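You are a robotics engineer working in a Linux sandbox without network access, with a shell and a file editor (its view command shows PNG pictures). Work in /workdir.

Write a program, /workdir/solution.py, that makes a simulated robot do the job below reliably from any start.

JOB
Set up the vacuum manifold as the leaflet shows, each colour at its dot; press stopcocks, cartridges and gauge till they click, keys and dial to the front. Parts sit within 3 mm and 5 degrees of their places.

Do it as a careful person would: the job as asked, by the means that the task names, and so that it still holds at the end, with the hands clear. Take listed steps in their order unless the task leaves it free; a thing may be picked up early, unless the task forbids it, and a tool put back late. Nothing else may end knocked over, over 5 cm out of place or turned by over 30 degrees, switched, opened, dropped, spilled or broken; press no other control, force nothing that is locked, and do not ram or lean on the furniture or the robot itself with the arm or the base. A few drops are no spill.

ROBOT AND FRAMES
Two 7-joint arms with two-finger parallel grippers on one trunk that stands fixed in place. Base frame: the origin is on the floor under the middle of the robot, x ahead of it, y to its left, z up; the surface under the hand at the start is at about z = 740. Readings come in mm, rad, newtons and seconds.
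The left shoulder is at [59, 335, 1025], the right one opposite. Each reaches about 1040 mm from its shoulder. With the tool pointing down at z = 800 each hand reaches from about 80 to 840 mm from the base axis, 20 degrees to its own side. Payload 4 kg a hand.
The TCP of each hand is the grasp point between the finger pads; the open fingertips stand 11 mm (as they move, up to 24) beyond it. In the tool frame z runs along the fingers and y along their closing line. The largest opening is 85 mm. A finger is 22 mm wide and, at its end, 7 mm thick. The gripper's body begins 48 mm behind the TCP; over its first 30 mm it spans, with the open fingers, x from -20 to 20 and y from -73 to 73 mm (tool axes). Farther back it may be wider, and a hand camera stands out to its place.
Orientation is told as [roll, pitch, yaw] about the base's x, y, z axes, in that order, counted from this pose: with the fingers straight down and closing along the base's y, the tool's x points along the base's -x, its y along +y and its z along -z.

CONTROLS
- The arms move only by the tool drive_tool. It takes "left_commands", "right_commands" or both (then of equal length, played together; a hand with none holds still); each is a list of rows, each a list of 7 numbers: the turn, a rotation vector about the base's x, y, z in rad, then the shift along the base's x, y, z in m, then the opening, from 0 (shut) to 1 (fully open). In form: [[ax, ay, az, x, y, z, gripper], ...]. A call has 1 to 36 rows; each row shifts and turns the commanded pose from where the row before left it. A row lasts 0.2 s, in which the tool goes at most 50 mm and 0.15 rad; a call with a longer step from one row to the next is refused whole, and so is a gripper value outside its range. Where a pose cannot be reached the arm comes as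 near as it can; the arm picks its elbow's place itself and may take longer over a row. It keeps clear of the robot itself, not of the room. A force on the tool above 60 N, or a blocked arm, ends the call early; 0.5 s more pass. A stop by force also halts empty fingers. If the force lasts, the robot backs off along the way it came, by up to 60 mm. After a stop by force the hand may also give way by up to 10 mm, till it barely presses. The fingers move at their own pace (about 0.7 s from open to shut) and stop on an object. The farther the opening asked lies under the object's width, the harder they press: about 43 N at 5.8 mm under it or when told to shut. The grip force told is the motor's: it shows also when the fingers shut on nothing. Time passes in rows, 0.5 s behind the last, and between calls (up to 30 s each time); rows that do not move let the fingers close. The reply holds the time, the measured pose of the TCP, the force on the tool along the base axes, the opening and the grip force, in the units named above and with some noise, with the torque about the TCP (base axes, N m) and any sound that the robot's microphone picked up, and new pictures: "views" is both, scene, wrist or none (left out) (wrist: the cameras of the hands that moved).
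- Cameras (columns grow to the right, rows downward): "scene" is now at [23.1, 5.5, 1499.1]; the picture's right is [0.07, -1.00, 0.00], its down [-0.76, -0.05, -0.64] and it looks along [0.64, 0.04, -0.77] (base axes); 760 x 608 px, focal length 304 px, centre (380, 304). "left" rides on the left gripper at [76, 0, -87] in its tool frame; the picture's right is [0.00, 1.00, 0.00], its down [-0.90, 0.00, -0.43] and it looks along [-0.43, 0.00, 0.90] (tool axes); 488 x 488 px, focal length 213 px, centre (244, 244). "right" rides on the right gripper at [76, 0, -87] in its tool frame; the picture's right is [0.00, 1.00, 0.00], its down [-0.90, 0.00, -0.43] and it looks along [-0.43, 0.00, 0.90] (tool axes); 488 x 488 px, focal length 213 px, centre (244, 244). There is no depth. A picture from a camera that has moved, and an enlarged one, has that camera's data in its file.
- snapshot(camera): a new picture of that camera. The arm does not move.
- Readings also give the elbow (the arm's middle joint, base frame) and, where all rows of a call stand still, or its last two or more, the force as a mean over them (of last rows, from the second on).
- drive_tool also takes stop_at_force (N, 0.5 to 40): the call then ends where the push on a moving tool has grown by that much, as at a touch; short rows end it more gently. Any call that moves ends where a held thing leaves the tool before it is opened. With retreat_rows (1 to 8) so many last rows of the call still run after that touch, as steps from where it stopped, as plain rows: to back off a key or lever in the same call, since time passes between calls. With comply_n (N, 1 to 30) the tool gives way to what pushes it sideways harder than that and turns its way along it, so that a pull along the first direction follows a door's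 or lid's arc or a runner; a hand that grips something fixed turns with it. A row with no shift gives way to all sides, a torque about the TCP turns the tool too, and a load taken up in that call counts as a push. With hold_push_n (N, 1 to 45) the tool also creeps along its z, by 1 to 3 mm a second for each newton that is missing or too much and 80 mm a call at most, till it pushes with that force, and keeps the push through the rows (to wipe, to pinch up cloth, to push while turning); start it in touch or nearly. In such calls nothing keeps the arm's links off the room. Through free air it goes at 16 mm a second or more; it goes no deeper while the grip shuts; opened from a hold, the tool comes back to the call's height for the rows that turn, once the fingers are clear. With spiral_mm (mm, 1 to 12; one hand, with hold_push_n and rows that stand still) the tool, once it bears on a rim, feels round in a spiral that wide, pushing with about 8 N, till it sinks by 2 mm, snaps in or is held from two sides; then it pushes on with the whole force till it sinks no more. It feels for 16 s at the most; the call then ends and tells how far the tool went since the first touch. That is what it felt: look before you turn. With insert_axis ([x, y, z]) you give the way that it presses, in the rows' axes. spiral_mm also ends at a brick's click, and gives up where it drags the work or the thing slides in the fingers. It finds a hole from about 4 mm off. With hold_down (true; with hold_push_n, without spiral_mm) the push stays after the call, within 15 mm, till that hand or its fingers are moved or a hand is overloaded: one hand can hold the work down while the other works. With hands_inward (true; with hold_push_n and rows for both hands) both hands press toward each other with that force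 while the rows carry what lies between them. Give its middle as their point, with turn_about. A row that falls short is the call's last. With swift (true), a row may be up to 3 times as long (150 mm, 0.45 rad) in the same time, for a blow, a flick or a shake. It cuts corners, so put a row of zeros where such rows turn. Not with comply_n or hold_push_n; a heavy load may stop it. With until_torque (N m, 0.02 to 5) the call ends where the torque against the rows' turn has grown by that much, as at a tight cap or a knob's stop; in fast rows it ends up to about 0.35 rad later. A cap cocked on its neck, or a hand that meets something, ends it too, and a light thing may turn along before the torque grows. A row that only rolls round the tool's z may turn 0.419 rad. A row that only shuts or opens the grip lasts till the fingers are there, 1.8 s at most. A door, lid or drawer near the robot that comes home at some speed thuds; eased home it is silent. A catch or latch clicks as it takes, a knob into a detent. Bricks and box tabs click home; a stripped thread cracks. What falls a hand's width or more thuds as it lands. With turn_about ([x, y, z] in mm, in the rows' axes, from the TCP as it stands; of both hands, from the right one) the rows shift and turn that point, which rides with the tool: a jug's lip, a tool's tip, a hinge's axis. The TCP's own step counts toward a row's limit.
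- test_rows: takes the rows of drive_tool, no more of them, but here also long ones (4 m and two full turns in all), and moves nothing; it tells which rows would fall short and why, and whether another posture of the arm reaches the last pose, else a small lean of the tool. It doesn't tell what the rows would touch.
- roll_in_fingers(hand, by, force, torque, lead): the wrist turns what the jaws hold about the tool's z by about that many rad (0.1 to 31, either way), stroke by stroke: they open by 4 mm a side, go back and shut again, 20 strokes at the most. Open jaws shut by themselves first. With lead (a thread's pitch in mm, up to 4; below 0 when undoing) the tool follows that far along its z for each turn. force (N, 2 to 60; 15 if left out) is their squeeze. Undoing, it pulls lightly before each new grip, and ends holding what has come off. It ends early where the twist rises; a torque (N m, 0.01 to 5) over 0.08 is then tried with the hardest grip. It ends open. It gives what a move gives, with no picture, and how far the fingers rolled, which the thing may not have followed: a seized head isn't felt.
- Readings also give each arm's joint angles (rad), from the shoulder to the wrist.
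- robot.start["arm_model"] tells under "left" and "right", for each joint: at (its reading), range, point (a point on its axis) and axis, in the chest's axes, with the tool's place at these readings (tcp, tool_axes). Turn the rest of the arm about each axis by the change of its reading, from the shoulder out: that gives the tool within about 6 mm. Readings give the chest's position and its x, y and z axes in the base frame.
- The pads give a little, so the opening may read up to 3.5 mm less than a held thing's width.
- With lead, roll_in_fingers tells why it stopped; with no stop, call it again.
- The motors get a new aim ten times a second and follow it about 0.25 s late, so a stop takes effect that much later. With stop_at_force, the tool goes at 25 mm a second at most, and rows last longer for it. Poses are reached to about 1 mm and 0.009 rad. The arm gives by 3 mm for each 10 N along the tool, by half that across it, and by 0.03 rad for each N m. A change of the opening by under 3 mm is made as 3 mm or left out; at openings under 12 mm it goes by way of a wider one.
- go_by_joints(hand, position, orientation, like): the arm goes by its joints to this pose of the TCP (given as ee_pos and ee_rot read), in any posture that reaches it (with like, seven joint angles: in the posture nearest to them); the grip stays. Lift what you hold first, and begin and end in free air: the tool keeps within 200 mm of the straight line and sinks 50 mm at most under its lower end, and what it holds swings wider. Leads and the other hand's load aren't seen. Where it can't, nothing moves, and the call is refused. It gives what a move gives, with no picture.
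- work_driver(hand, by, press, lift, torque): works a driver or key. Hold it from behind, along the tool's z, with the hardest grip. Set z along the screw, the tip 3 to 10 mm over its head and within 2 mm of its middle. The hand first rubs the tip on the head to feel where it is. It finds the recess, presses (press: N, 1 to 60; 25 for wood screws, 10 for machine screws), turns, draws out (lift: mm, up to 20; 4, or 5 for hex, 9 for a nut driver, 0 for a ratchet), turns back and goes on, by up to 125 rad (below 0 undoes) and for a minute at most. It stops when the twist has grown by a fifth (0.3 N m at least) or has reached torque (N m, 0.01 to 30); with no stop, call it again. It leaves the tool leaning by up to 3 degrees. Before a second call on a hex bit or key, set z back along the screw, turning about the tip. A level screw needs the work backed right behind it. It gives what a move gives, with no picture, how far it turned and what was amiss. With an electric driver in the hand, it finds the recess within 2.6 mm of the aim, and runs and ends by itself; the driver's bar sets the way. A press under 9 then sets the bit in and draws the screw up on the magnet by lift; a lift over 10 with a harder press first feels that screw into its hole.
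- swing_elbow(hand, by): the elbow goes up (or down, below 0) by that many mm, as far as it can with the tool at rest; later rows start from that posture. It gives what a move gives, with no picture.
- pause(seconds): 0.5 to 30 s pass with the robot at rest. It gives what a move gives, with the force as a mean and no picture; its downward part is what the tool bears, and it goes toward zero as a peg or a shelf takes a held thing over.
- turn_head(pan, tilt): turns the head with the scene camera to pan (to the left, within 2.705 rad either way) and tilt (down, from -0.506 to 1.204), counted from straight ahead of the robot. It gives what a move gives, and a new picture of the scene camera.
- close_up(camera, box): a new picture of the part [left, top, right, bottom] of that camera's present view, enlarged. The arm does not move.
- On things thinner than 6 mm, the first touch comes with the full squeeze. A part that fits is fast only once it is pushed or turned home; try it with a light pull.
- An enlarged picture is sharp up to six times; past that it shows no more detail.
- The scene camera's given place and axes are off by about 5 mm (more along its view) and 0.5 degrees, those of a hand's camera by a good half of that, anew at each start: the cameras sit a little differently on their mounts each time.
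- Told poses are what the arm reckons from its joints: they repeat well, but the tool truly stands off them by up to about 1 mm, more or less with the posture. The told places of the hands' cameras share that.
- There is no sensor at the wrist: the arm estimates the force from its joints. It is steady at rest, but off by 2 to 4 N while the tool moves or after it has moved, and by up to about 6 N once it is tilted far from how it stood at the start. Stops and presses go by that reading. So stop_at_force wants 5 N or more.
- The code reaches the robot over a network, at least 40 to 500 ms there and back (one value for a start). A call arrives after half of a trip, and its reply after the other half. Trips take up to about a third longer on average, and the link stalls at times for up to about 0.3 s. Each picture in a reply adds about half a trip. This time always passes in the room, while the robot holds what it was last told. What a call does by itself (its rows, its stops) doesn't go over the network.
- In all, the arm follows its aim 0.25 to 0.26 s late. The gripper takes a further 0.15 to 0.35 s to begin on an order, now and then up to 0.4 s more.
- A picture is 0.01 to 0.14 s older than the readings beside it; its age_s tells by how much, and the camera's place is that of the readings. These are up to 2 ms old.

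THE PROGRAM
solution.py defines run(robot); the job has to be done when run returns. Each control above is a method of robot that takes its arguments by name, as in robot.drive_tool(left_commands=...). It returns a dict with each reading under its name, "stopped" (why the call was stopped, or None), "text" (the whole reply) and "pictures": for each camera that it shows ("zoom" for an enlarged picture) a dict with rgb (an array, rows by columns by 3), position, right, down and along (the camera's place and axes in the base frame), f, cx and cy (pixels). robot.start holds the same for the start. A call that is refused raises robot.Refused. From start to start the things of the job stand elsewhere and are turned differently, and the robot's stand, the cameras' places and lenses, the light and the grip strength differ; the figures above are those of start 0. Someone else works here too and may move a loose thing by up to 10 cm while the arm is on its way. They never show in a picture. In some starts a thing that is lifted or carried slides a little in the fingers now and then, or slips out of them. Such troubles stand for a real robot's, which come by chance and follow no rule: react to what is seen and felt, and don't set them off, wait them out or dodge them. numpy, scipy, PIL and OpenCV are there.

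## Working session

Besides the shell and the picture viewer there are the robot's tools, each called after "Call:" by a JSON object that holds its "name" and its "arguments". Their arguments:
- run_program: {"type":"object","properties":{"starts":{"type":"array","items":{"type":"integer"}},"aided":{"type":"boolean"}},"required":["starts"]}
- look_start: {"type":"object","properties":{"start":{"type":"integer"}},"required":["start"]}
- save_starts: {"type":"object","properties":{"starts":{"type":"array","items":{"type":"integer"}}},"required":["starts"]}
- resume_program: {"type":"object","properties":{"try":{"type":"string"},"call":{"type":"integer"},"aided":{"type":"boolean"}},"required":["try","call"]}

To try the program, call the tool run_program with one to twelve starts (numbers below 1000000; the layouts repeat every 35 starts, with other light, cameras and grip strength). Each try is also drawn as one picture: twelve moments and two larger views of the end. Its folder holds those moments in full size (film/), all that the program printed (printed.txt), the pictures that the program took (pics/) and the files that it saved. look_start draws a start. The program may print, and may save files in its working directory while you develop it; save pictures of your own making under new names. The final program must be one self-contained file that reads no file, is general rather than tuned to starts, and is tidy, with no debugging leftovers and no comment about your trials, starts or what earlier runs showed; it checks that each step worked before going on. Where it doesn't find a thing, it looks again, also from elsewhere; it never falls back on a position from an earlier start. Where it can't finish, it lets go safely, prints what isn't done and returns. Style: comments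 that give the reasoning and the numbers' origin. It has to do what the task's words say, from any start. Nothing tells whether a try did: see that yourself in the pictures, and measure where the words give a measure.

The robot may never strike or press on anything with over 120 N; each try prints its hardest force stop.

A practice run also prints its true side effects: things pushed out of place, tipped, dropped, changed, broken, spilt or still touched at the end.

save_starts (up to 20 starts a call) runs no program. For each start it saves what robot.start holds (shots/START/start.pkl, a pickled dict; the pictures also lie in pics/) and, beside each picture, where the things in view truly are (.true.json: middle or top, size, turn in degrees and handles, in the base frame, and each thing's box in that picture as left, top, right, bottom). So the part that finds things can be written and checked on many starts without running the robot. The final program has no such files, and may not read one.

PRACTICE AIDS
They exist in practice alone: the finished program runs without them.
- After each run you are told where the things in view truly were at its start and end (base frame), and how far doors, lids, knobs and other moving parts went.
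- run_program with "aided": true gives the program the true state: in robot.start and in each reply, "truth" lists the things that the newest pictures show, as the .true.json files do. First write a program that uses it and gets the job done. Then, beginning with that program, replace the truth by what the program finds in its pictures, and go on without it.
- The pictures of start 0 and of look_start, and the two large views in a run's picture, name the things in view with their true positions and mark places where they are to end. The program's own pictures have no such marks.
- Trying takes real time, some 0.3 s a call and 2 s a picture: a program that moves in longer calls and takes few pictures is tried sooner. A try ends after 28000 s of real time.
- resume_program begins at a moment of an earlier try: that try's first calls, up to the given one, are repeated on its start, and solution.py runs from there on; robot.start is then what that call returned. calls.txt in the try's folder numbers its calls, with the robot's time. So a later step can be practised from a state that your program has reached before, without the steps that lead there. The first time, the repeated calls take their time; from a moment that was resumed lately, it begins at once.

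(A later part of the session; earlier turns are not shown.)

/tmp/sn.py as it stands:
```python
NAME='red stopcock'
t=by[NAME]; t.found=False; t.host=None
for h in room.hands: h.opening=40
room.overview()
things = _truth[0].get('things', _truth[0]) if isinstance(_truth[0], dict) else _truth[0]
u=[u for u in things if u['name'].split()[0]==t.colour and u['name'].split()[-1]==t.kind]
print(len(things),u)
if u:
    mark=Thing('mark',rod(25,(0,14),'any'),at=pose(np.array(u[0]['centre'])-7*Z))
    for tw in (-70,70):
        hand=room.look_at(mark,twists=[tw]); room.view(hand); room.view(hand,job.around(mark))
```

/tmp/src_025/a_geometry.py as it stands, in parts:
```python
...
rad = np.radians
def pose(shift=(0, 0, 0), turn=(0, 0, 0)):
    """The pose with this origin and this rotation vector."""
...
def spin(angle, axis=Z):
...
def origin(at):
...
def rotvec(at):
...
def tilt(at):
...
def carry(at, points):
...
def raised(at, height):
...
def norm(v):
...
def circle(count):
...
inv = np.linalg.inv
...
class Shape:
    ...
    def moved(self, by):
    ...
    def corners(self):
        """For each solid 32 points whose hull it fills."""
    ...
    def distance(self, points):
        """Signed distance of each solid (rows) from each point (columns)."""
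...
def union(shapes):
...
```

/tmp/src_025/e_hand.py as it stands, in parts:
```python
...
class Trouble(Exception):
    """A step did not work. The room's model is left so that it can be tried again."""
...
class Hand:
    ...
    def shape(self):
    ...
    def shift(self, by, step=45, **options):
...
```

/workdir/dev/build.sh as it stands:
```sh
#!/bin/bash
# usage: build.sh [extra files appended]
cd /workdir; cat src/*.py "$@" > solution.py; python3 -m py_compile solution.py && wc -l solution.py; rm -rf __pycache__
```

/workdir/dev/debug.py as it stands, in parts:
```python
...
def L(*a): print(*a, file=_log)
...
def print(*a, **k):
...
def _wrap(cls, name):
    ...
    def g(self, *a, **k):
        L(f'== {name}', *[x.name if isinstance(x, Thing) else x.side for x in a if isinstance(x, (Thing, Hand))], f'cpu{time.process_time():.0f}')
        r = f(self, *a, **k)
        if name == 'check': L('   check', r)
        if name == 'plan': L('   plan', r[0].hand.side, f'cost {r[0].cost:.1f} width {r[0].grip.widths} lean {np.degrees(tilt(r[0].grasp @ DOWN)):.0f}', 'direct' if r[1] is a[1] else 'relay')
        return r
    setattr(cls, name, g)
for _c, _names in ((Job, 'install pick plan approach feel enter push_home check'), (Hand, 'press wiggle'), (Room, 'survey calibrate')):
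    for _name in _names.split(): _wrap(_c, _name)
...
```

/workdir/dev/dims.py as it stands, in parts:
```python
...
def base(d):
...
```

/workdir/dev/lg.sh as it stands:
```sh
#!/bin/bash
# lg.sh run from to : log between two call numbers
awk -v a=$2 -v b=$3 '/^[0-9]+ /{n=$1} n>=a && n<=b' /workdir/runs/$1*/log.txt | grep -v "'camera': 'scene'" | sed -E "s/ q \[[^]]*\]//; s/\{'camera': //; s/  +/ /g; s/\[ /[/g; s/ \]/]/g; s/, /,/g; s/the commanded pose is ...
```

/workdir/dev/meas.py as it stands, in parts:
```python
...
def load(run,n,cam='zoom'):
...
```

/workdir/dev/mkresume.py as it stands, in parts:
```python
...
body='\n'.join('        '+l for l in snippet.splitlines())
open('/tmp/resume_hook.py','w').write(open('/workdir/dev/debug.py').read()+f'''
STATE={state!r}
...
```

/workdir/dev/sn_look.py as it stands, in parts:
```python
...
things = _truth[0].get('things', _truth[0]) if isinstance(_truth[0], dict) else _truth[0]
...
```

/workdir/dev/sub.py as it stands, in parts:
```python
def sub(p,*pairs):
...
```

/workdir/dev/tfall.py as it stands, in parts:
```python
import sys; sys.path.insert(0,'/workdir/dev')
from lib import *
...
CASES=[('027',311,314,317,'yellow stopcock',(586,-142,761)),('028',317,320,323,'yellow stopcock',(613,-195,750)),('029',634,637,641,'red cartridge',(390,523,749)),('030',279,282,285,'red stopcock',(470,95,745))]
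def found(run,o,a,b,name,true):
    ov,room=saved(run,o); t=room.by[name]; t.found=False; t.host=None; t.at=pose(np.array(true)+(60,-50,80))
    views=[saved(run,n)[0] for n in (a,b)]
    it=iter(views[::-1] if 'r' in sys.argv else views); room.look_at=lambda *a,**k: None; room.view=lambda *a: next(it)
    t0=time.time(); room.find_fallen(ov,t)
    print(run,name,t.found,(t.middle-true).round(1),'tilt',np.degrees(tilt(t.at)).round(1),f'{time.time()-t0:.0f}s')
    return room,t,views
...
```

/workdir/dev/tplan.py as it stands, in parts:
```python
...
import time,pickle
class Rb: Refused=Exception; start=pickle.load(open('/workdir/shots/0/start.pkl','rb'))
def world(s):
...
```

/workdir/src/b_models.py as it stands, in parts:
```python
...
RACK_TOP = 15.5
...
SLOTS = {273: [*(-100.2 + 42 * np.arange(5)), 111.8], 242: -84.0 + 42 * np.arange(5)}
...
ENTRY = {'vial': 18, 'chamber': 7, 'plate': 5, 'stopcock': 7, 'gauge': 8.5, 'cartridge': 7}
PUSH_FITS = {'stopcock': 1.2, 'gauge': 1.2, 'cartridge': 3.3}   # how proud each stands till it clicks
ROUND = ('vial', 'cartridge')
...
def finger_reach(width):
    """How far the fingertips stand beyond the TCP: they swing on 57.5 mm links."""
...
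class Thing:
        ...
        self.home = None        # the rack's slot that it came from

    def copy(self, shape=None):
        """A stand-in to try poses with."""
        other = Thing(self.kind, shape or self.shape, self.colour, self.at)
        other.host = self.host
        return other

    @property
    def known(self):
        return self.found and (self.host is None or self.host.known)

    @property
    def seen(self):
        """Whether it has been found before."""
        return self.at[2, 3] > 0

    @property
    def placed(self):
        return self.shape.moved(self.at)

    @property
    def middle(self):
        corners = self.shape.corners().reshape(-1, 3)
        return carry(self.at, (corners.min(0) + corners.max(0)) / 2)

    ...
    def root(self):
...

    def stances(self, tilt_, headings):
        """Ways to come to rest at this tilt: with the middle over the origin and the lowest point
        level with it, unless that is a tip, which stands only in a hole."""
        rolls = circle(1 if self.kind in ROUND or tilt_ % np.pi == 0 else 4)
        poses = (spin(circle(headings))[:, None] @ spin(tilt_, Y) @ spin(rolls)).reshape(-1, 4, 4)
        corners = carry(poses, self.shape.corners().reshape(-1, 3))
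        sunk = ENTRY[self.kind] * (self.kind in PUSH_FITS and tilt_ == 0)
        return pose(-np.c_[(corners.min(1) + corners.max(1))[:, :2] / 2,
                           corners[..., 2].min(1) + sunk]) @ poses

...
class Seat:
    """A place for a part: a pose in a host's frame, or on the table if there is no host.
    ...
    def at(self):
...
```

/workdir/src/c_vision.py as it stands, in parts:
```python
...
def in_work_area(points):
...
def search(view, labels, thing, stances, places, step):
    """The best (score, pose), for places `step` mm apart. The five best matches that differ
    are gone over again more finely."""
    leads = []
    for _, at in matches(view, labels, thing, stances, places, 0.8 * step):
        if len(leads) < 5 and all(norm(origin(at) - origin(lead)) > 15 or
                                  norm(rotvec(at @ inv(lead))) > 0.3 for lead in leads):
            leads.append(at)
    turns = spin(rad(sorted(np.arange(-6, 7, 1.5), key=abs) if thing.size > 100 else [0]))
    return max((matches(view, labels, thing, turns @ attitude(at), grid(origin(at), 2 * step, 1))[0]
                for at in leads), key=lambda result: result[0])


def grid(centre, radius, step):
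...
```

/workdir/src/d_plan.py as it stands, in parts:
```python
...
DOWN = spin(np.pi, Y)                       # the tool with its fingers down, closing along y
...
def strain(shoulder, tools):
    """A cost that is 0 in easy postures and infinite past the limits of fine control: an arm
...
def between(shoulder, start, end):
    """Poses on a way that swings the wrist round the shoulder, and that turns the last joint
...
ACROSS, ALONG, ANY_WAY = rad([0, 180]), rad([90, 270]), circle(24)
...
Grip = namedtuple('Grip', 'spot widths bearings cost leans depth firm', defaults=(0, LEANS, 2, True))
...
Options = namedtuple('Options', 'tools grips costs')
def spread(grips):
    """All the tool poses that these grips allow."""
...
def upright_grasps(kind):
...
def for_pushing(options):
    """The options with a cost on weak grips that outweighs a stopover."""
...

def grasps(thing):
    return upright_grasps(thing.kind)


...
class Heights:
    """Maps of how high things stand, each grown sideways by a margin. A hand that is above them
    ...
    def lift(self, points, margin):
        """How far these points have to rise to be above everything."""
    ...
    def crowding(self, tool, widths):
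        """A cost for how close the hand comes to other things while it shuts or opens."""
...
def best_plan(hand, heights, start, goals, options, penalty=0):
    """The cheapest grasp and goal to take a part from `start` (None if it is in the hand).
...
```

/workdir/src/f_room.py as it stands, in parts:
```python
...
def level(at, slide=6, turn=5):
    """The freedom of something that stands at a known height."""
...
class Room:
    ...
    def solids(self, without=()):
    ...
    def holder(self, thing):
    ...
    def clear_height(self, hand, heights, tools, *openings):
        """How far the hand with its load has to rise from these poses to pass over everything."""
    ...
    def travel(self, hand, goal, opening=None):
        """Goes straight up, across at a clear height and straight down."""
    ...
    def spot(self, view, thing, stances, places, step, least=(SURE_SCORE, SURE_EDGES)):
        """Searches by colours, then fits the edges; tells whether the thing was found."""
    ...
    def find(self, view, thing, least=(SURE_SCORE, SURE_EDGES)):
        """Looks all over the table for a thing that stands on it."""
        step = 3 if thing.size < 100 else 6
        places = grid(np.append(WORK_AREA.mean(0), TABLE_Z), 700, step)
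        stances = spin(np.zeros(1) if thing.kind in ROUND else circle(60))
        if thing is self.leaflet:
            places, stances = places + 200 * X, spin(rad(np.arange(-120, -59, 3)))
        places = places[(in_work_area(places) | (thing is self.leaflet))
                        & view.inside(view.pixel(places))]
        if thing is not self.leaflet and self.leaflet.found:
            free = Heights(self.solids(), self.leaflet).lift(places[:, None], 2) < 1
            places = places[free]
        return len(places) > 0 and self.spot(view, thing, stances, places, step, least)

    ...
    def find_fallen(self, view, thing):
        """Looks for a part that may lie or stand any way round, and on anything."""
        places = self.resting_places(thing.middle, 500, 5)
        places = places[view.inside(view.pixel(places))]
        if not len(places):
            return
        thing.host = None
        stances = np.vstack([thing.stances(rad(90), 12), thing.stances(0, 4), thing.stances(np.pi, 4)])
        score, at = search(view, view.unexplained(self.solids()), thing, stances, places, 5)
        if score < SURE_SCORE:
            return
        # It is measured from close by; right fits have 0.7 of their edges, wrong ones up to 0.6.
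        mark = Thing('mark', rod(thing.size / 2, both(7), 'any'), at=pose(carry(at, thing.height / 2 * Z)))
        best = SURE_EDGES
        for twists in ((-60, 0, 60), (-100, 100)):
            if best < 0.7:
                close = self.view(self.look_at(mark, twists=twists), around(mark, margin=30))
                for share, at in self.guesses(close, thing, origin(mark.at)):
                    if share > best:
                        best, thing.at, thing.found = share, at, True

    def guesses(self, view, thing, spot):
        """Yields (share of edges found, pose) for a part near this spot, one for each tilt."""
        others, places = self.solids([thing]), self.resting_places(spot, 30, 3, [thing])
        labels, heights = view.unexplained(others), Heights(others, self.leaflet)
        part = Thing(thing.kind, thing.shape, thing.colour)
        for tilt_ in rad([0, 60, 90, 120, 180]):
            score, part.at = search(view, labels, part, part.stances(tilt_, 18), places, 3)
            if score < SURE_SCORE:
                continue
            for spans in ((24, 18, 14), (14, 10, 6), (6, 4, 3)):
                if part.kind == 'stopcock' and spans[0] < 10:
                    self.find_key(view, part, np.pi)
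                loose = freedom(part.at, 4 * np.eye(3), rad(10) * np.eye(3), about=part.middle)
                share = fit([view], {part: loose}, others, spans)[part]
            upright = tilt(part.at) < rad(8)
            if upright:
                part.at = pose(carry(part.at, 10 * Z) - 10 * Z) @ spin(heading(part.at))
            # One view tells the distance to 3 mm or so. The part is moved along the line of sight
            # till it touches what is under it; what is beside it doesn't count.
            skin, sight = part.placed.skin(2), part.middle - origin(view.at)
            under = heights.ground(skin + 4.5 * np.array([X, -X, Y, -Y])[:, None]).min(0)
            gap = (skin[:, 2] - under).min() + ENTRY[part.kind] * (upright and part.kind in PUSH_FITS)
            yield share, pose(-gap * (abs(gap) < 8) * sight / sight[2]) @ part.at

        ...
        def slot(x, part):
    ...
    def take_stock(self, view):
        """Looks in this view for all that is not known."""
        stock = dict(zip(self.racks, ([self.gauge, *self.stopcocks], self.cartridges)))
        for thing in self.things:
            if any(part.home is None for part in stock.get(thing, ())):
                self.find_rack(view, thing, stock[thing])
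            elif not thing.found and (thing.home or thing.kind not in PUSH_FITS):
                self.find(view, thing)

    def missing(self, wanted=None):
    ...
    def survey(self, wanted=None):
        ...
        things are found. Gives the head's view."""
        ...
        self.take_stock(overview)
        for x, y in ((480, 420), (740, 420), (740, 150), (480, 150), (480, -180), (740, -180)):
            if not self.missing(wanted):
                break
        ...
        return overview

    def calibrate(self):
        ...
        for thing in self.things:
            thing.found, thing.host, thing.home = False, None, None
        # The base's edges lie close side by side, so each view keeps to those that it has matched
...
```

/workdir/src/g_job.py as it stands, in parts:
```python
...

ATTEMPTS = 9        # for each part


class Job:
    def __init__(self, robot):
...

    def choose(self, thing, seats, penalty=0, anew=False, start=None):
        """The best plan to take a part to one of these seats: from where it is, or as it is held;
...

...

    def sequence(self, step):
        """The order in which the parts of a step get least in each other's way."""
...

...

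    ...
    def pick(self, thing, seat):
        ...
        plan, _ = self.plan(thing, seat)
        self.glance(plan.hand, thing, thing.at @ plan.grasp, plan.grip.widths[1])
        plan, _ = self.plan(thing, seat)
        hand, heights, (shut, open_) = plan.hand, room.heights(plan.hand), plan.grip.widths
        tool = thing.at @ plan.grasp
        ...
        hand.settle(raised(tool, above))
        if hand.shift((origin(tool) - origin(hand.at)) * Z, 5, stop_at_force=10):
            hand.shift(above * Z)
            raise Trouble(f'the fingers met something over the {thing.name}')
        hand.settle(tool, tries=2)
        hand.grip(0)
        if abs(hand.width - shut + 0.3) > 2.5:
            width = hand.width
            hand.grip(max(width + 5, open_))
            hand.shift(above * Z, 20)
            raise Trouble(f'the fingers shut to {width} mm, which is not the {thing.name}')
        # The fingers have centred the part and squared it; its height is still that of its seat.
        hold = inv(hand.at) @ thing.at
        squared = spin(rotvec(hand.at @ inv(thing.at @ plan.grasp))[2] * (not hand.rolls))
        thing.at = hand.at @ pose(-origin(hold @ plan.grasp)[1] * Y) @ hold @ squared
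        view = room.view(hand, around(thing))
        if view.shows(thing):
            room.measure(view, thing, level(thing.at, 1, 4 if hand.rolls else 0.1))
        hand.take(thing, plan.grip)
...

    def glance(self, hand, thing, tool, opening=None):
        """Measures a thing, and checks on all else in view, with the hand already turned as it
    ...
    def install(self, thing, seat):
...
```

```bash
cd /workdir; cat > /tmp/e.py <<'EOF'
exec(open('/workdir/dev/sub.py').read())
sub('b_models.py','''    def stances(self, tilt_, headings):
        """Ways to come to rest at this tilt: with the middle over the origin and the lowest point
        level with it, unless that is a tip, which stands only in a hole."""
        rolls = circle(1 if self.kind in ROUND or tilt_ % np.pi == 0 else 4)
        poses = (spin(circle(headings))[:, None] @ spin(tilt_, Y) @ spin(rolls)).reshape(-1, 4, 4)
''','''    def stances(self, tilt_, step):
        """Ways to come to rest at this tilt, turned so that its ends are 2 `step` mm apart from one
        to the next. The middle is over the origin, and the lowest point level with it, unless that
        is a tip, which stands only in a hole."""
        headings = circle(int(np.pi / 2 * self.size / step))
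        rolls = circle(1 if self.kind in ROUND or tilt_ % np.pi == 0 else 4)
        poses = (spin(headings)[:, None] @ spin(tilt_, Y) @ spin(rolls)).reshape(-1, 4, 4)
''','''    @property
    def placed(self):''','''    @property
    def small(self):
        return self.size < 100

    @property
    def fallen(self):
        return tilt(self.at) > rad(30)

    @property
    def placed(self):''')
sub('f_room.py','''        stances = np.vstack([thing.stances(rad(90), 12), thing.stances(0, 4), thing.stances(np.pi, 4)])
''','''        stances = np.vstack([thing.stances(tilt_, 5) for tilt_ in rad([0, 90, 180] if thing.small else [0])])
''','''        for tilt_ in rad([0, 60, 90, 120, 180]):
            score, part.at = search(view, labels, part, part.stances(tilt_, 18), places, 3)''','''        for tilt_ in rad([0, 60, 90, 120, 180] if thing.small else [0]):
            score, part.at = search(view, labels, part, part.stances(tilt_, 3), places, 3)''',
'step = 3 if thing.size < 100 else 6','step = 3 if thing.small else 6',
'''            elif not thing.found and (thing.home or thing.kind not in PUSH_FITS):
                self.find(view, thing)
''','''            elif not thing.found:
                if thing.kind not in PUSH_FITS and not (thing.seen and thing.small):
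                    self.find(view, thing)
                if thing.seen and not thing.found and thing.kind in ENTRY:
                    self.find_fallen(view, thing)
''',
'''        for x, y in ((480, 420), (740, 420), (740, 150), (480, 150), (480, -180), (740, -180)):
''','''        last = [thing.middle[:2] for thing in self.missing(wanted) if thing.seen]
        for x, y in (*last, (480, 420), (740, 420), (740, 150), (480, 150), (480, -180), (740, -180)):
''',
'thing.found, thing.host, thing.home = False, None, None','thing.found, thing.at, thing.host, thing.home = False, np.eye(4), None, None')
sub('c_vision.py','if thing.size > 100 else [0]','if not thing.small else [0]')
sub('d_plan.py','''def grasps(thing):
    return upright_grasps(thing.kind)
''','''def level_frame(kind, at):
    """A fallen part's frame turned so that x runs to its top and y is level; for the gauge, as
    level as a pair of its sides can be."""
    roll = np.arctan2(-at[2, 1], -at[2, 0])
    return spin(np.round(roll / rad(90)) * rad(90) if kind == 'gauge' else roll) @ spin(rad(-90), Y)


def lying_grips(length, radius, corners, middles, widths):
    """Grips in a level frame; the fingertips end 2 mm over what the part lies on, or else 3.5.
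    A hand can't lean by more than 60 degrees, so one that is to stand a part up slants by about
    45 and holds it with a corner of the pads. Upright fingers can only move it to a better place:
    by its sides or, next to a wall, by its two ends."""
    slants = rad([-52.5, -45, -37.5, 37.5, 45, 52.5])
    ways = ([(x, 0, widths, ACROSS, slants, i / 2) for i, x in enumerate(corners)]
            + [(x, 0, own or widths, ACROSS, rad([0]), i) for i, (x, own) in enumerate(middles)]
            + [(length / 2, y, (length, length + 8), ALONG, rad([0]), 2 + abs(y) / 7) for y in (0, -7, 7)])
    return [Grip((x, y, gap - radius), widths, bearings, cost + gap - 2, leans, 0.01, False)
            for x, y, widths, bearings, leans, cost in ways for gap in (2, 3.5)]


BY_TIP = (-4.5, (5.8, 14))
LYING = {'vial': lying_grips(52, 9, (40, 46), ((26, None), (5, None), (47, None)), (18, 26)),
         'stopcock': lying_grips(31.9, 6.8, (28.5, 30, 31.5), ((17, None), (37, None), BY_TIP), (13.6, 21)),
         'cartridge': lying_grips(62, 9, (36, 26), ((30, None), (8, None), (62, (20.8, 28))), (15, 27)),
         'gauge': lying_grips(65.6, 8, (43.6,), ((43.6, None),), (44, 52)),
         'gauge on its rim': lying_grips(65.6, 12, (43.6,), ((43.6, None),), (16, 24))}


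def grasps(thing, at):
    """The ways to take a part that stands or lies at this pose."""
    if tilt(at) < rad(30) or not thing.small:
        return upright_grasps(thing.kind)
    frame = level_frame(thing.kind, at)
    on_rim = thing.kind == 'gauge' and abs(frame[1, 1]) > 0.5
    tools, grips, costs = spread(LYING['gauge on its rim' if on_rim else thing.kind])
    tools = frame @ tools
    if thing.kind == 'stopcock':        # the fingers have to come down past the key
        key = (thing.shape[-2:].skin(2) - np.arange(0, 30, 2)[:, None, None] * at[2, :3]).reshape(-1, 3)
        for i, (tool, grip) in enumerate(zip(tools, grips)):
            if union(map(fingers_shape, grip.widths)).moved(tool).distance(key).min() < 0.8:
                costs[i] = np.inf
    return Options(tools, grips, costs)
''')
between('g_job.py','    def choose(self','    def sequence(','''    def options(self, thing, at, seats):
        return for_pushing(grasps(thing, at)) if seats[0].clicks else grasps(thing, at)

    def choose(self, thing, seats, penalty=0, anew=False, start=None):
        """The best plan to take a part to one of these seats: from where it is, or as it is held;
        or else `anew` from a stopover, which is at `start` if that is known."""
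        room, hand = self.room, None if anew else self.room.holder(thing)
        if hand:
            options = Options(inv(hand.hold)[None], [hand.style], np.zeros(1))
        else:
            start = start if anew else thing.at
            options = grasps(thing, np.eye(4) if start is None else start)
        if seats[0].clicks:
            options = for_pushing(options)
        return min((best_plan(hand, room.heights(hand, [thing]), start, goals_of(seats), options, penalty)
                    for hand in ([hand] if hand else room.hands)), key=lambda plan: plan.cost)

    def table_seats(self, thing, stances):
        """Free places on the table. Between the things that stand on it there is sure to be table."""
        room = self.room
        hull = cv2.convexHull(room.solids().corners()[..., :2].reshape(-1, 2).astype(np.float32))
        spots = [p for p in grid(origin(room.base.at), 400, 50)
                 if cv2.pointPolygonTest(hull, tuple(p[:2]), True) > thing.size / 4]
        poses = (pose(spots)[:, None] @ stances).reshape(-1, 4, 4)
        free = room.heights(room.hands[0], [thing]).lift(carry(poses, thing.shape.skin(15)), 25) < 1
        return [Seat(None, at) for at in poses[free]]

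    def stands(self, thing):
        """Places to stand a part up and take it anew: its rack's free slots, or else the table."""
        if not thing.home:
            return self.table_seats(thing, spin(circle(1 if thing.kind in ROUND else 8)))
        slots = [t.home for t in self.room.things if t.kind == thing.kind
                 and (t is thing or t.host is not t.home.host)]
        return [Seat(slot.host, slot.local @ spin(a)) for slot in slots for a in circle(12)]

    def beds(self, thing):
        """Places to lay a fallen part down, the same side up."""
        flat = inv(level_frame(thing.kind, thing.at))
        flat = raised(flat, -thing.shape.moved(flat).corners()[..., 2].min())
        return self.table_seats(thing, spin(circle(12)) @ flat)

    def relay(self, thing, stops, seats, best):
        """(plan, stopover) on the way to one of these seats, if that beats `best`."""
        if len(stops) < 2 or not seats:
            return best
        starts = goals_of(stops)[:, None]
        tools, _, costs = (for_pushing if seats[0].clicks else Options._make)(grasps(thing, stops[0].at))
        onward = np.min([(costs + strain(hand.shoulder, starts @ tools)
                          + strain(hand.shoulder, goals_of(seats)[:, None] @ tools).min(0)).min(1)
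                         for hand in self.room.hands], 0)
        for _ in range(8):
            plan = self.choose(thing, stops, onward + 3)
            if plan.cost >= best[0].cost:
                break
            # The second leg's cost was a guess that left crowding out.
            stop = stops[plan.goal]
            extra = self.choose(thing, seats, anew=True, start=stop.at).cost - onward[plan.goal]
            if plan.cost + extra < best[0].cost:
                best = plan._replace(cost=plan.cost + extra), stop
            if extra < 4:
                break
            onward[norm(origin(starts[:, 0]) - origin(stop.at)) < 1] += extra
        return best

    def plan(self, thing, seat, doubt=0):
        """A plan and the seat that it leads to: the part's own, or else a stopover.
        `doubt` adds to the cost of going straight there."""
        direct = self.choose(thing, [seat])
        best = direct._replace(cost=direct.cost + doubt), seat
        if best[0].cost > 9:
            best = self.relay(thing, self.stands(thing), [seat], best)
        if np.isinf(best[0].cost) and thing.fallen:
            best = self.relay(thing, self.beds(thing), self.stands(thing), best)
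        return best

''')
between('g_job.py','    def options(self','    def choose(','')
sub('g_job.py','''class Job:''','''def goals_of(seats):
    """One seat's ways round, or the poses of many seats."""
    return seats[0].poses if len(seats) == 1 else np.array([seat.at for seat in seats])


class Job:''','''        tools, _, costs = (for_pushing if seats[0].clicks else Options._make)(grasps(thing, stops[0].at))
''','''        options = grasps(thing, stops[0].at)
        tools, _, costs = for_pushing(options) if seats[0].clicks else options
''','''        self.glance(plan.hand, thing, thing.at @ plan.grasp, plan.grip.widths[1])
        plan, _ = self.plan(thing, seat)
''','''        if np.isfinite(plan.cost):
            self.glance(plan.hand, thing, thing.at @ plan.grasp, plan.grip.widths[1])
            plan, _ = self.plan(thing, seat)
        if np.isinf(plan.cost):
            if thing.fallen:
                self.shove(thing)
            raise Trouble(f'there is no way to take the {thing.name} as it is')
''','''        if hand.shift((origin(tool) - origin(hand.at)) * Z, 5, stop_at_force=10):
            hand.shift(above * Z)
            raise Trouble(f'the fingers met something over the {thing.name}')
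''','''        if hand.shift((origin(tool) - origin(hand.at)) * Z, 5, stop_at_force=10):
            if hand.at[2, 3] > tool[2, 3] + 2:
                hand.shift(above * Z)
                thing.root.found = False
                raise Trouble(f'the fingers met something over the {thing.name}')
            tool[2, 3] = hand.at[2, 3] + 1      # it was what the part rests on
''','''            hand.shift(above * Z, 20)
            raise Trouble(f'the fingers shut''','''            hand.shift(above * Z, 20)
            thing.found = False
            raise Trouble(f'the fingers shut''',
'''        squared = spin(rotvec(hand.at @ inv(thing.at @ plan.grasp))[2] * (not hand.rolls))
''','''        rolls = hand.rolls and not thing.fallen
        squared = spin(rotvec(hand.at @ inv(thing.at @ plan.grasp))[2] * (not rolls), thing.at[2, :3])
''','level(thing.at, 1, 4 if hand.rolls else 0.1)','level(thing.at, 1, 4 if rolls else 0.1)',
'''    def glance(self''','''    def shove(self, thing):
        """Pushes a fallen part 25 mm along with the shut fingers, to where it has more room."""
        room, skin, options = self.room, thing.placed.skin(3), []
        # That is low on a part that lies, and topples one that stands on its head.
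        centre = thing.middle + (np.ptp(skin[:, 2]) / 4 - 7.5) * Z
        for hand in room.hands:
            heights = room.heights(hand, [thing])
            for bearing, turn in itertools.product(circle(24), ACROSS):
                way = spin(bearing)[:3, 0]
                back = ((centre - skin) @ way).max() + 15
                tools = (pose(centre + np.outer(np.linspace(-back, 10, 4), way)) @ spin(bearing + turn)
                         @ DOWN @ pose(-finger_reach(0) * Z))
                cost = (strain(hand.shoulder, tools).max() + max(heights.crowding(t, (0, 0)) for t in tools)
                        + sum(3 * (heights.lift(skin + 25 * way, m) > 2) for m in Heights.MARGINS))
                if in_work_area(centre + 60 * way):
                    options.append((cost, hand, tools[0], (back + 10) * way))
        cost, hand, tool, push = min(options, key=lambda option: option[0], default=(np.inf,) * 4)
        if np.isfinite(cost):
            room.travel(hand, raised(tool, room.clear_height(hand, room.heights(hand), tool, 0)), 0)
            if not hand.shift((origin(tool) - origin(hand.at)) * Z, 5, stop_at_force=10):
                hand.shift(push, 5, stop_at_force=8)
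            thing.found = False

    def glance(self''','ATTEMPTS = 9 ','ATTEMPTS = 14')
sub('dev/debug.py',"{r[0].grip.widths} lean {np.degrees(tilt(r[0].grasp @ DOWN)):.0f}', 'direct' if r[1] is a[1] else 'relay')","{r[0].grip.widths} spot {r[0].grip.spot} lean {np.degrees(tilt(r[0].grasp @ DOWN)):.0f}', 'direct' if r[1] is a[1] else f'relay {origin(r[1].at).round()} tilt {np.degrees(tilt(r[1].at)):.0f}')",
"if name == 'plan': L(","if name == 'plan' and np.isfinite(r[0].cost): L(","'install pick plan approach","'install pick plan shove approach","'survey calibrate'","'survey calibrate find_fallen'")
EOF
python3 /tmp/e.py; cat > /tmp/t.py <<'EOF'
import sys; sys.path.insert(0,'/workdir/dev')
from tfall import *
import pickle
for c in CASES:
    room,t,views=found(*c)
    class Rb: Refused=Exception; start=pickle.load(open('/workdir/shots/0/start.pkl','rb'))
    job=Job(Rb)
    for a,b in zip(job.room.things,room.things): a.at,a.found,a.host=b.at,b.found,(job.room.things[room.things.index(b.host)] if b.host else None)
    r=job.room
    for rack,parts in zip(r.racks,(r.stopcocks+[r.gauge],r.cartridges)):
        xs=list(SLOTS[round(rack.size)]); 
        for p in sorted(parts,key=lambda p:p.host is not rack):
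            x=min(xs,key=lambda x:abs(x-(inv(rack.at)@p.at)[0,3])) if p.host is rack else xs[0]; xs.remove(x)
            p.home=Seat(rack,pose((x,0,RACK_TOP-ENTRY[p.kind])),turns=24)
    t=r.things[room.things.index(t)]; seat={t:s for st in job.steps for t,s in st.items()}[t]
    o=grasps(t,t.at); print('  grasps',len(o.costs),np.isfinite(o.costs).sum(),sorted({(g.spot[0],g.spot[2]) for g,c in zip(o.grips,o.costs) if np.isfinite(c)}))
    for leg in range(4):
        t0=time.time(); p,b=job.plan(t,seat)
        if np.isinf(p.cost): print('  none',f'{time.time()-t0:.0f}s'); break
        print(f'  {p.hand.side} {p.cost:.1f}',p.grip.spot,p.grip.widths,f'lean {np.degrees(tilt(p.grasp@DOWN)):.0f}','direct' if b is seat else (origin(b.at).round(),np.degrees(tilt(b.at)).round()),f'{time.time()-t0:.0f}s')
        if b is seat: break
        t.at,t.host=b.at,b.host
EOF
python3 /tmp/t.py
```

```text
027 yellow stopcock True [ 0.4 -2.1  0.2] tilt 91.8 4s
  grasps 96 76 [(-4.5, -4.8), (-4.5, -3.3), (15.95, -4.8), (15.95, -3.3), (28.5, -4.8), (28.5, -3.3), (30, -4.8), (30, -3.3), (31.5, -4.8), (31.5, -3.3), (37, -4.8), (37, -3.3)]
  right 7.5 (37, 0, -4.8) (13.6, 21) lean 90 (array([460., -10., 748.]), np.float64(90.0)) 1s
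  left 10.8 (30, 0, -4.8) (13.6, 21) lean 45 (array([ 604., -140.,  748.]), np.float64(0.0)) 1s
  left 4.3 (0, 0, 12) (13.6, 18.5) lean 23 direct 0s
028 yellow stopcock True [1.2 0.8 1.1] tilt 89.8 4s
  grasps 96 20 [(-4.5, -4.8), (-4.5, -3.3), (15.95, -4.8), (15.95, -3.3), (37, -4.8), (37, -3.3)]
  none 1s
029 red cartridge True [-1.1  1.   0.7] tilt 88.4 2s
  grasps 72 72 [(8, -7), (8, -5.5), (26, -7), (26, -5.5), (30, -7), (30, -5.5), (31.0, -7), (31.0, -5.5), (36, -7), (36, -5.5), (62, -7), (62, -5.5)]
  left 7.1 (36, 0, -7) (15, 27) lean 37 (array([ 682., -178.,  748.]), np.float64(0.0)) 0s
  left 1.7 (0, 0, 15) (15, 27) lean 38 direct 0s
030 red stopcock True [ 0.9 -1.1  0.3] tilt 89.9 4s
  grasps 96 72 [(-4.5, -4.8), (-4.5, -3.3), (15.95, -4.8), (15.95, -3.3), (28.5, -3.3), (30, -4.8), (30, -3.3), (31.5, -4.8), (31.5, -3.3), (37, -4.8), (37, -3.3)]
  left 10.0 (15.95, 0, -4.8) (31.9, 39.9) lean 90 (array([663., 148., 747.]), np.float64(90.0)) 2s
  right 7.1 (30, 0, -4.8) (13.6, 21) lean 38 (array([415., -63., 748.]), np.float64(0.0)) 1s
  left 0.4 (0, 0, 12) (13.6, 18.5) lean 0 direct 0s
```

```bash
cd /workdir; cat > dev/sn_lost.py <<'EOF'
t=by[NAME]; t.found=False; t.host=None
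job.install(t,seat_of[t])
EOF
(echo "NAME='yellow stopcock'"; cat dev/sn_lost.py) > /tmp/sn.py; python3 dev/mkresume.py 022_start0 304 /tmp/sn.py
```

```text
2072 solution.py
```

Call:
{"name": "resume_program", "arguments": {"try": "022_start0", "call": 304, "aided": true}}

```text
start 0: the program ran to its end; ended at 691 s after 82 calls; force stops 0; side effects: none; picture: runs/031_start0/film.png
truly, at the start (base frame, mm): manifold base middle [551.0, 89.0, 759.0], turned -172.0 degrees; red catch vial middle [768.0, -178.0, 766.0], turned -8.0 degrees; yellow catch vial middle [843.0, 216.0, 766.0], turned -2.0 degrees; green catch vial middle [815.0, -82.0, 766.0], turned -72.0 degrees; blue catch vial middle [746.0, 172.0, 766.0], turned -84.0 degrees; black catch vial middle [768.0, 107.0, 766.0], turned 121.0 degrees; glass chamber middle [534.0, 310.0, 775.0], turned -118.0 degrees; manifold top plate middle [776.0, 379.0, 754.0], turned 77.0 degrees; red luer stopcock middle [602.0, -95.0, 765.0], turned -95.0 degrees; red silica cartridge middle [697.0, -345.0, 780.0], turned -94.0 degrees; yellow luer stopcock middle [595.0, -179.0, 765.0], turned -95.0 degrees; yellow silica cartridge middle [702.0, -261.0, 780.0], turned -94.0 degrees; green luer stopcock middle [606.0, -54.0, 765.0], turned -95.0 degrees; green silica cartridge middle [705.0, -219.0, 780.0], turned -94.0 degrees; blue luer stopcock middle [592.0, -221.0, 765.0], turned -95.0 degrees; blue silica cartridge middle [707.0, -177.0, 780.0], turned -94.0 degrees
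truly, at the end (base frame, mm): manifold base middle [551.0, 89.0, 759.0], turned -172.0 degrees; glass chamber middle [561.0, 90.0, 789.0], turned -172.0 degrees; manifold top plate middle [562.0, 89.0, 833.0], turned -172.0 degrees; red luer stopcock middle [648.0, 107.0, 854.0], turned -171.0 degrees; red silica cartridge middle [697.0, -345.0, 780.0], turned -94.0 degrees; yellow luer stopcock middle [615.0, 102.0, 854.0], turned -173.0 degrees; yellow silica cartridge middle [702.0, -261.0, 780.0], turned -94.0 degrees; green luer stopcock middle [581.0, 97.0, 854.0], turned -171.0 degrees; green silica cartridge middle [705.0, -219.0, 780.0], turned -94.0 degrees; blue luer stopcock middle [593.0, -221.0, 765.0], turned -95.0 degrees; blue silica cartridge middle [707.0, -177.0, 780.0], turned -94.0 degrees; black luer stopcock middle [514.0, 87.0, 854.0], turned -173.0 degrees; black silica cartridge middle [700.0, -303.0, 780.0], turned -94.0 degrees; vacuum gauge middle [594.0, -265.0, 780.0], turned -95.0 degrees; stopcock block middle [603.0, -154.0, 748.0], turned -95.0 degrees; vacuum manifold leaflet middle [991.0, 44.0, 873.0], turned -90.0 degrees
not found: yellow stopcock
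```

```bash
cd /workdir; cat runs/031*/printed.txt; dev/lg.sh 031 0 1000 | grep -v "fit key\|drive\|close_up\|snapshot\|swing" | awk '!(/fit yellow/ && p ~ /fit yellow/) {print} {p=$0}' | cut -c1-150 | head -120
```

```text
not found: yellow stopcock
== install yellow stopcock cpu0
== survey cpu0
== find_fallen yellow stopcock cpu1
 search yellow stopcock 19279 0.36 [715. 153.4 756.7]
 search yellow stopcock 349 0.11 [676.3 147. 747.]
 search yellow stopcock 349 0.15 [681.1 162. 756.5]
 search yellow stopcock 349 0.13 [689.7 131.6 760.7]
 search yellow stopcock 349 0.13 [672.6 157.2 780.9]
 search yellow stopcock 349 0.12 [682.1 151.3 786.]
 search yellow stopcock 349 -0.30 [687.8 136. 733.]
 search yellow stopcock 349 -0.19 [669.1 121.1 756.5]
 search yellow stopcock 349 -0.23 [658.6 120.8 770.7]
 search yellow stopcock 349 -0.32 [668.8 145.6 780.9]
 search yellow stopcock 349 -0.41 [683.1 119.2 786.]
== find_fallen yellow stopcock cpu5
 search yellow stopcock 8775 0.24 [496. -43.3 733.]
 search yellow stopcock 349 -0.06 [488.8 -11.1 733.]
 search yellow stopcock 349 0.10 [501.9 -14.7 749.8]
 search yellow stopcock 349 0.10 [496.6 -20.9 756.7]
 search yellow stopcock 349 0.15 [488.4 -26.2 761.7]
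 search yellow stopcock 349 0.01 [480.7 -5. 772.]
 search yellow stopcock 349 0.16 [503.2 -72.5 733.]
 search yellow stopcock 349 0.16 [447.2 -51.3 742.5]
 search yellow stopcock 349 0.16 [480. -54.3 746.7]
 search yellow stopcock 349 0.19 [460.6 -69.2 761.7]
 search yellow stopcock 349 0.18 [468. -51.3 772.]
== find_fallen yellow stopcock cpu8
 search yellow stopcock 3375 0.19 [421.9 65.6 760.7]
== find_fallen yellow stopcock cpu8
 search yellow stopcock 11690 0.20 [915. 223.8 756.7]
 search yellow stopcock 284 0.00 [911.9 198.4 840.5]
 search yellow stopcock 284 0.00 [916.4 191.9 857.3]
 search yellow stopcock 284 0.00 [930.1 206.2 854.2]
 search yellow stopcock 284 0.00 [893.8 214.5 869.2]
 search yellow stopcock 284 0.00 [900.3 203.9 879.4]
 search yellow stopcock 284 0.01 [910.8 200.9 840.5]
 search yellow stopcock 284 0.00 [922. 205.3 850.]
 search yellow stopcock 284 0.01 [908.3 223.6 854.2]
 search yellow stopcock 284 0.01 [907.2 216.1 869.2]
 search yellow stopcock 284 0.01 [898.8 201.9 879.4]
== find_fallen yellow stopcock cpu11
 search yellow stopcock 16791 0.04 [901. -83.1 756.7]
== find_fallen yellow stopcock cpu12
 search yellow stopcock 4457 0.36 [622. 144.4 770.7]
 search yellow stopcock 347 0.07 [619.3 135.5 747.3]
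 search yellow stopcock 347 0.08 [620.1 164. 763.8]
 search yellow stopcock 347 0.07 [599.8 162.7 760.7]
 search yellow stopcock 347 0.09 [638.4 159.6 775.7]
 search yellow stopcock 347 0.06 [613.3 127.5 786.4]
 search yellow stopcock 347 0.16 [599.1 120.3 829.]
 search yellow stopcock 347 0.04 [611.5 108.3 838.7]
 search yellow stopcock 347 0.00 [607.1 111.3 852.7]
 search yellow stopcock 347 0.00 [606.1 109.1 857.7]
 search yellow stopcock 347 0.00 [627.8 109. 868.]
== find_fallen yellow stopcock cpu15
 search yellow stopcock 7368 0.04 [394.9 124.5 733.]
== find_fallen yellow stopcock cpu16
 search yellow stopcock 10150 0.08 [902. -35.3 733.]
>>> not found: yellow stopcock
== survey cpu17
== find_fallen yellow stopcock cpu18
 search yellow stopcock 19279 0.33 [643. 126.6 852.7]
 search yellow stopcock 313 0.39 [621.9 95.5 838.]
 fit yellow stopcock q0.81 d [-5.3 1.2 0.8] [0.9 -0.3 -21.4] at [616.6 96.7 838.9] -178.9 | err [2.4 -0.6 -0.1] yaw 1 tilt 1/0
 search yellow stopcock 313 0.41 [637.4 77.9 845.8]
 fit yellow stopcock q0.40 d [-0.5 0.3 4.1] [2.3 -8.8 -2.7] at [636.9 78.2 849.9] -137.4 | err [11.5 -11.8 -2.8] yaw 43 tilt 65/0
 search yellow stopcock 313 0.51 [649.6 81.8 852.7]
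 fit yellow stopcock q0.50 d [-2.8 6.5 0.4] [3.6 10.4 9.3] at [646.8 88.3 853.1] -103.2 | err [16.6 -9.9 -3.7] yaw 77 tilt 79/0
 search yellow stopcock 313 0.39 [643.9 108.2 862.9]
 fit yellow stopcock q0.32 d [0.6 -1.5 -2.] [11.2 5.1 5.8] at [644.4 106.7 860.9] -84.6 | err [18. 5.8 -5.3] yaw 95 tilt 115/0
 search yellow stopcock 313 0.34 [632.9 105. 868.]
 fit yellow stopcock q0.26 d [-4.3 -1.6 4.1] [4.2 -5.7 1.9] at [628.6 103.4 872.1] 159.2 | err [14.4 -2.1 0.7] yaw -21 tilt 173/0
== pick yellow stopcock cpu23
== plan yellow stopcock cpu23
 plan left cost 6.0 width (13.6,18.5) spot (0,0,12) lean 0 direct
 fit yellow stopcock q0.88 d [-1.9 -0.6 0.] [0. 0. -0.2] at [614.8 95.7 838.] -179.9 | err [0.8 -1.3 -1.] yaw 0 tilt 0/0
== plan yellow stopcock cpu24
 plan left cost 6.0 width (13.6,18.5) spot (0,0,12) lean 0 direct
 fit yellow stopcock q0.80 d [0.1 0.2 0.] [0. 0. 0.9] at [614.9 95.9 838.] -179.4 | err [0.9 -1. -1.] yaw 1 tilt 0/0
== plan yellow stopcock cpu24
 plan left cost 3.0 width (13.6,18.5) spot (0,0,12) lean 0 direct
== approach left cpu24
 fit plate q0.86 d [-0. -0.7 0.] [0. 0. 0.2] at [562.3 87.6 819.] -171.7 | err [0.3 -1.4 0.] yaw 0 tilt 0/0
== feel left cpu25
 rim [615.7 89.6 881.3]
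 rim [614.9 95. 880.3]
 fit plate q0.84 d [-0. -0.2 0.] [0. 0. -0.] at [562.3 87.4 819.] -171.7 | err [0.3 -1.6 0.] yaw 0 tilt 0/0
 fit yellow stopcock q0.88 d [0. -0.7 0.] [-0.1 -0. -0.2] at [616.4 89.3 849.] -171.8 | err [0.8 -1.7 -1.] yaw 1 tilt 0/0
== enter left cpu25
 rim [614.8 95.5 880.3]
== press cpu25
== check yellow stopcock cpu25
 fit plate q0.62 d [-0. -0.1 0.] [0. 0. -0.1] at [562.2 87.3 819.] -171.8 | err [0.2 -1.7 0.] yaw 0 tilt 0/0
 search plate 21 0.20 [563.3 86.4 819.]
 fit plate q0.61 d [-1.1 0.9 0.] [0. 0. -1.5] at [562.2 87.3 819.] -171.8 | err [0.2 -1.7 0.] yaw 0 tilt 0/0
 fit yellow stopcock q0.85 d [0.4 0.7 -1.4] [-0.1 -0.4 -0.8] at [616.3 95.7 836.6] -172.6 | err [0.5 -1.3 -1.5] yaw 0 tilt 0/0
 check True
```

```bash
cd /workdir; ls; ls runs | tail -20; wc -l src/*.py; cat dev/mkresume.py; cat dev/sn_lost.py; ls runs/031_start0
```

```text
dev
pics
runs
shots
solution.py
src
start0
019_start0
020_start0
021_start0
022_start0
022_start1
022_start2
022_start3
023_start17
023_start3
023_start4
023_start7
023_start8
023_start9
025_start8
026_start8
027_start0
028_start2
029_start9
030_start8
031_start0
  219 src/a_geometry.py
  200 src/b_models.py
  303 src/c_vision.py
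  238 src/d_plan.py
  182 src/e_hand.py
  373 src/f_room.py
  442 src/g_job.py
 1957 total
"""mkresume.py RUN CALL [snippet.py]: builds solution.py so that it goes on from that call with the room as it was last saved"""
import sys,glob,pickle,base64,subprocess,re
import numpy as np
run,call=sys.argv[1],int(sys.argv[2])
d=glob.glob(f'/workdir/runs/{run}')[0]
log=open(d+'/log.txt').read()
cam={int(m[1]):m[2] for m in re.finditer(r"^(\d+) \w+ \{'camera': '(\w+)'",log,re.M)}
files=sorted((int(f.split('/')[-1][:-4]),f) for f in glob.glob(d+'/ov/*.pkl'))
mounts={}; homes={}
for n,f in files:
    if n>call: break
    s=pickle.load(open(f,'rb')); mounts[cam[n]]=(s['mount'].tolist(),np.array(s['gain']).tolist()); things=s['things']
    for i,(at,h) in enumerate(things):
        if h in (3,4) and at is not None and things[h][0] is not None:
            local=np.linalg.inv(things[h][0])@at
            if i not in homes or n<45: homes[i]=(h,local.tolist())
state=dict(mounts=mounts,homes=homes,things=[(None if at is None else at.tolist(),h) for at,h in things])
snippet=open(sys.argv[3]).read() if len(sys.argv)>3 else 'job.work()'
body='\n'.join('        '+l for l in snippet.splitlines())
open('/tmp/resume_hook.py','w').write(open('/workdir/dev/debug.py').read()+f'''
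STATE={state!r}
def run(robot):
    try:
        _n[0]={call}
        robot.start['pictures']={{s: robot.snapshot(camera=s)['pictures'][s] for s in ('left','right')}}
        robot.start.update({{k: v for k, v in robot.pause(seconds=0.5).items() if k != 'pictures'}})
        job=Job(robot); room=job.room; by={{t.name:t for t in room.things}}
        for t,(at,h) in zip(room.things,STATE['things']):
            t.found=at is not None; t.at=np.eye(4) if at is None else np.array(at); t.host=None if h is None else room.things[h]
        for i,(h,local) in STATE['homes'].items():
            x=min(SLOTS[round(room.things[h].size)],key=lambda x:abs(x-local[0][3]))
            room.things[i].home=Seat(room.things[h],pose((x,0,RACK_TOP-ENTRY[room.things[i].kind])),turns=24)
        for c,name in ((room.camera,'scene'),(room.hands[0].camera,'left'),(room.hands[1].camera,'right')):
            c.mount,c.gain=map(np.array,STATE['mounts'][name])
        for h in room.hands: h.opening=round(h.width)
        seat_of={{t:s for step in job.steps for t,s in step.items()}}
        for t,s in seat_of.items():
            if t.host is s.host:
                job.done.append(t)
                if s.clicks: job.clicked.add(t)
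        job.prepare=lambda: None
{body}
    except Exception: print(traceback.format_exc())
''')
subprocess.run(['dev/build.sh','/tmp/resume_hook.py'],cwd='/workdir')
t=by[NAME]; t.found=False; t.host=None
job.install(t,seat_of[t])
calls.txt
film
film.png
log.txt
ov
pics
printed.txt
solution.py
```

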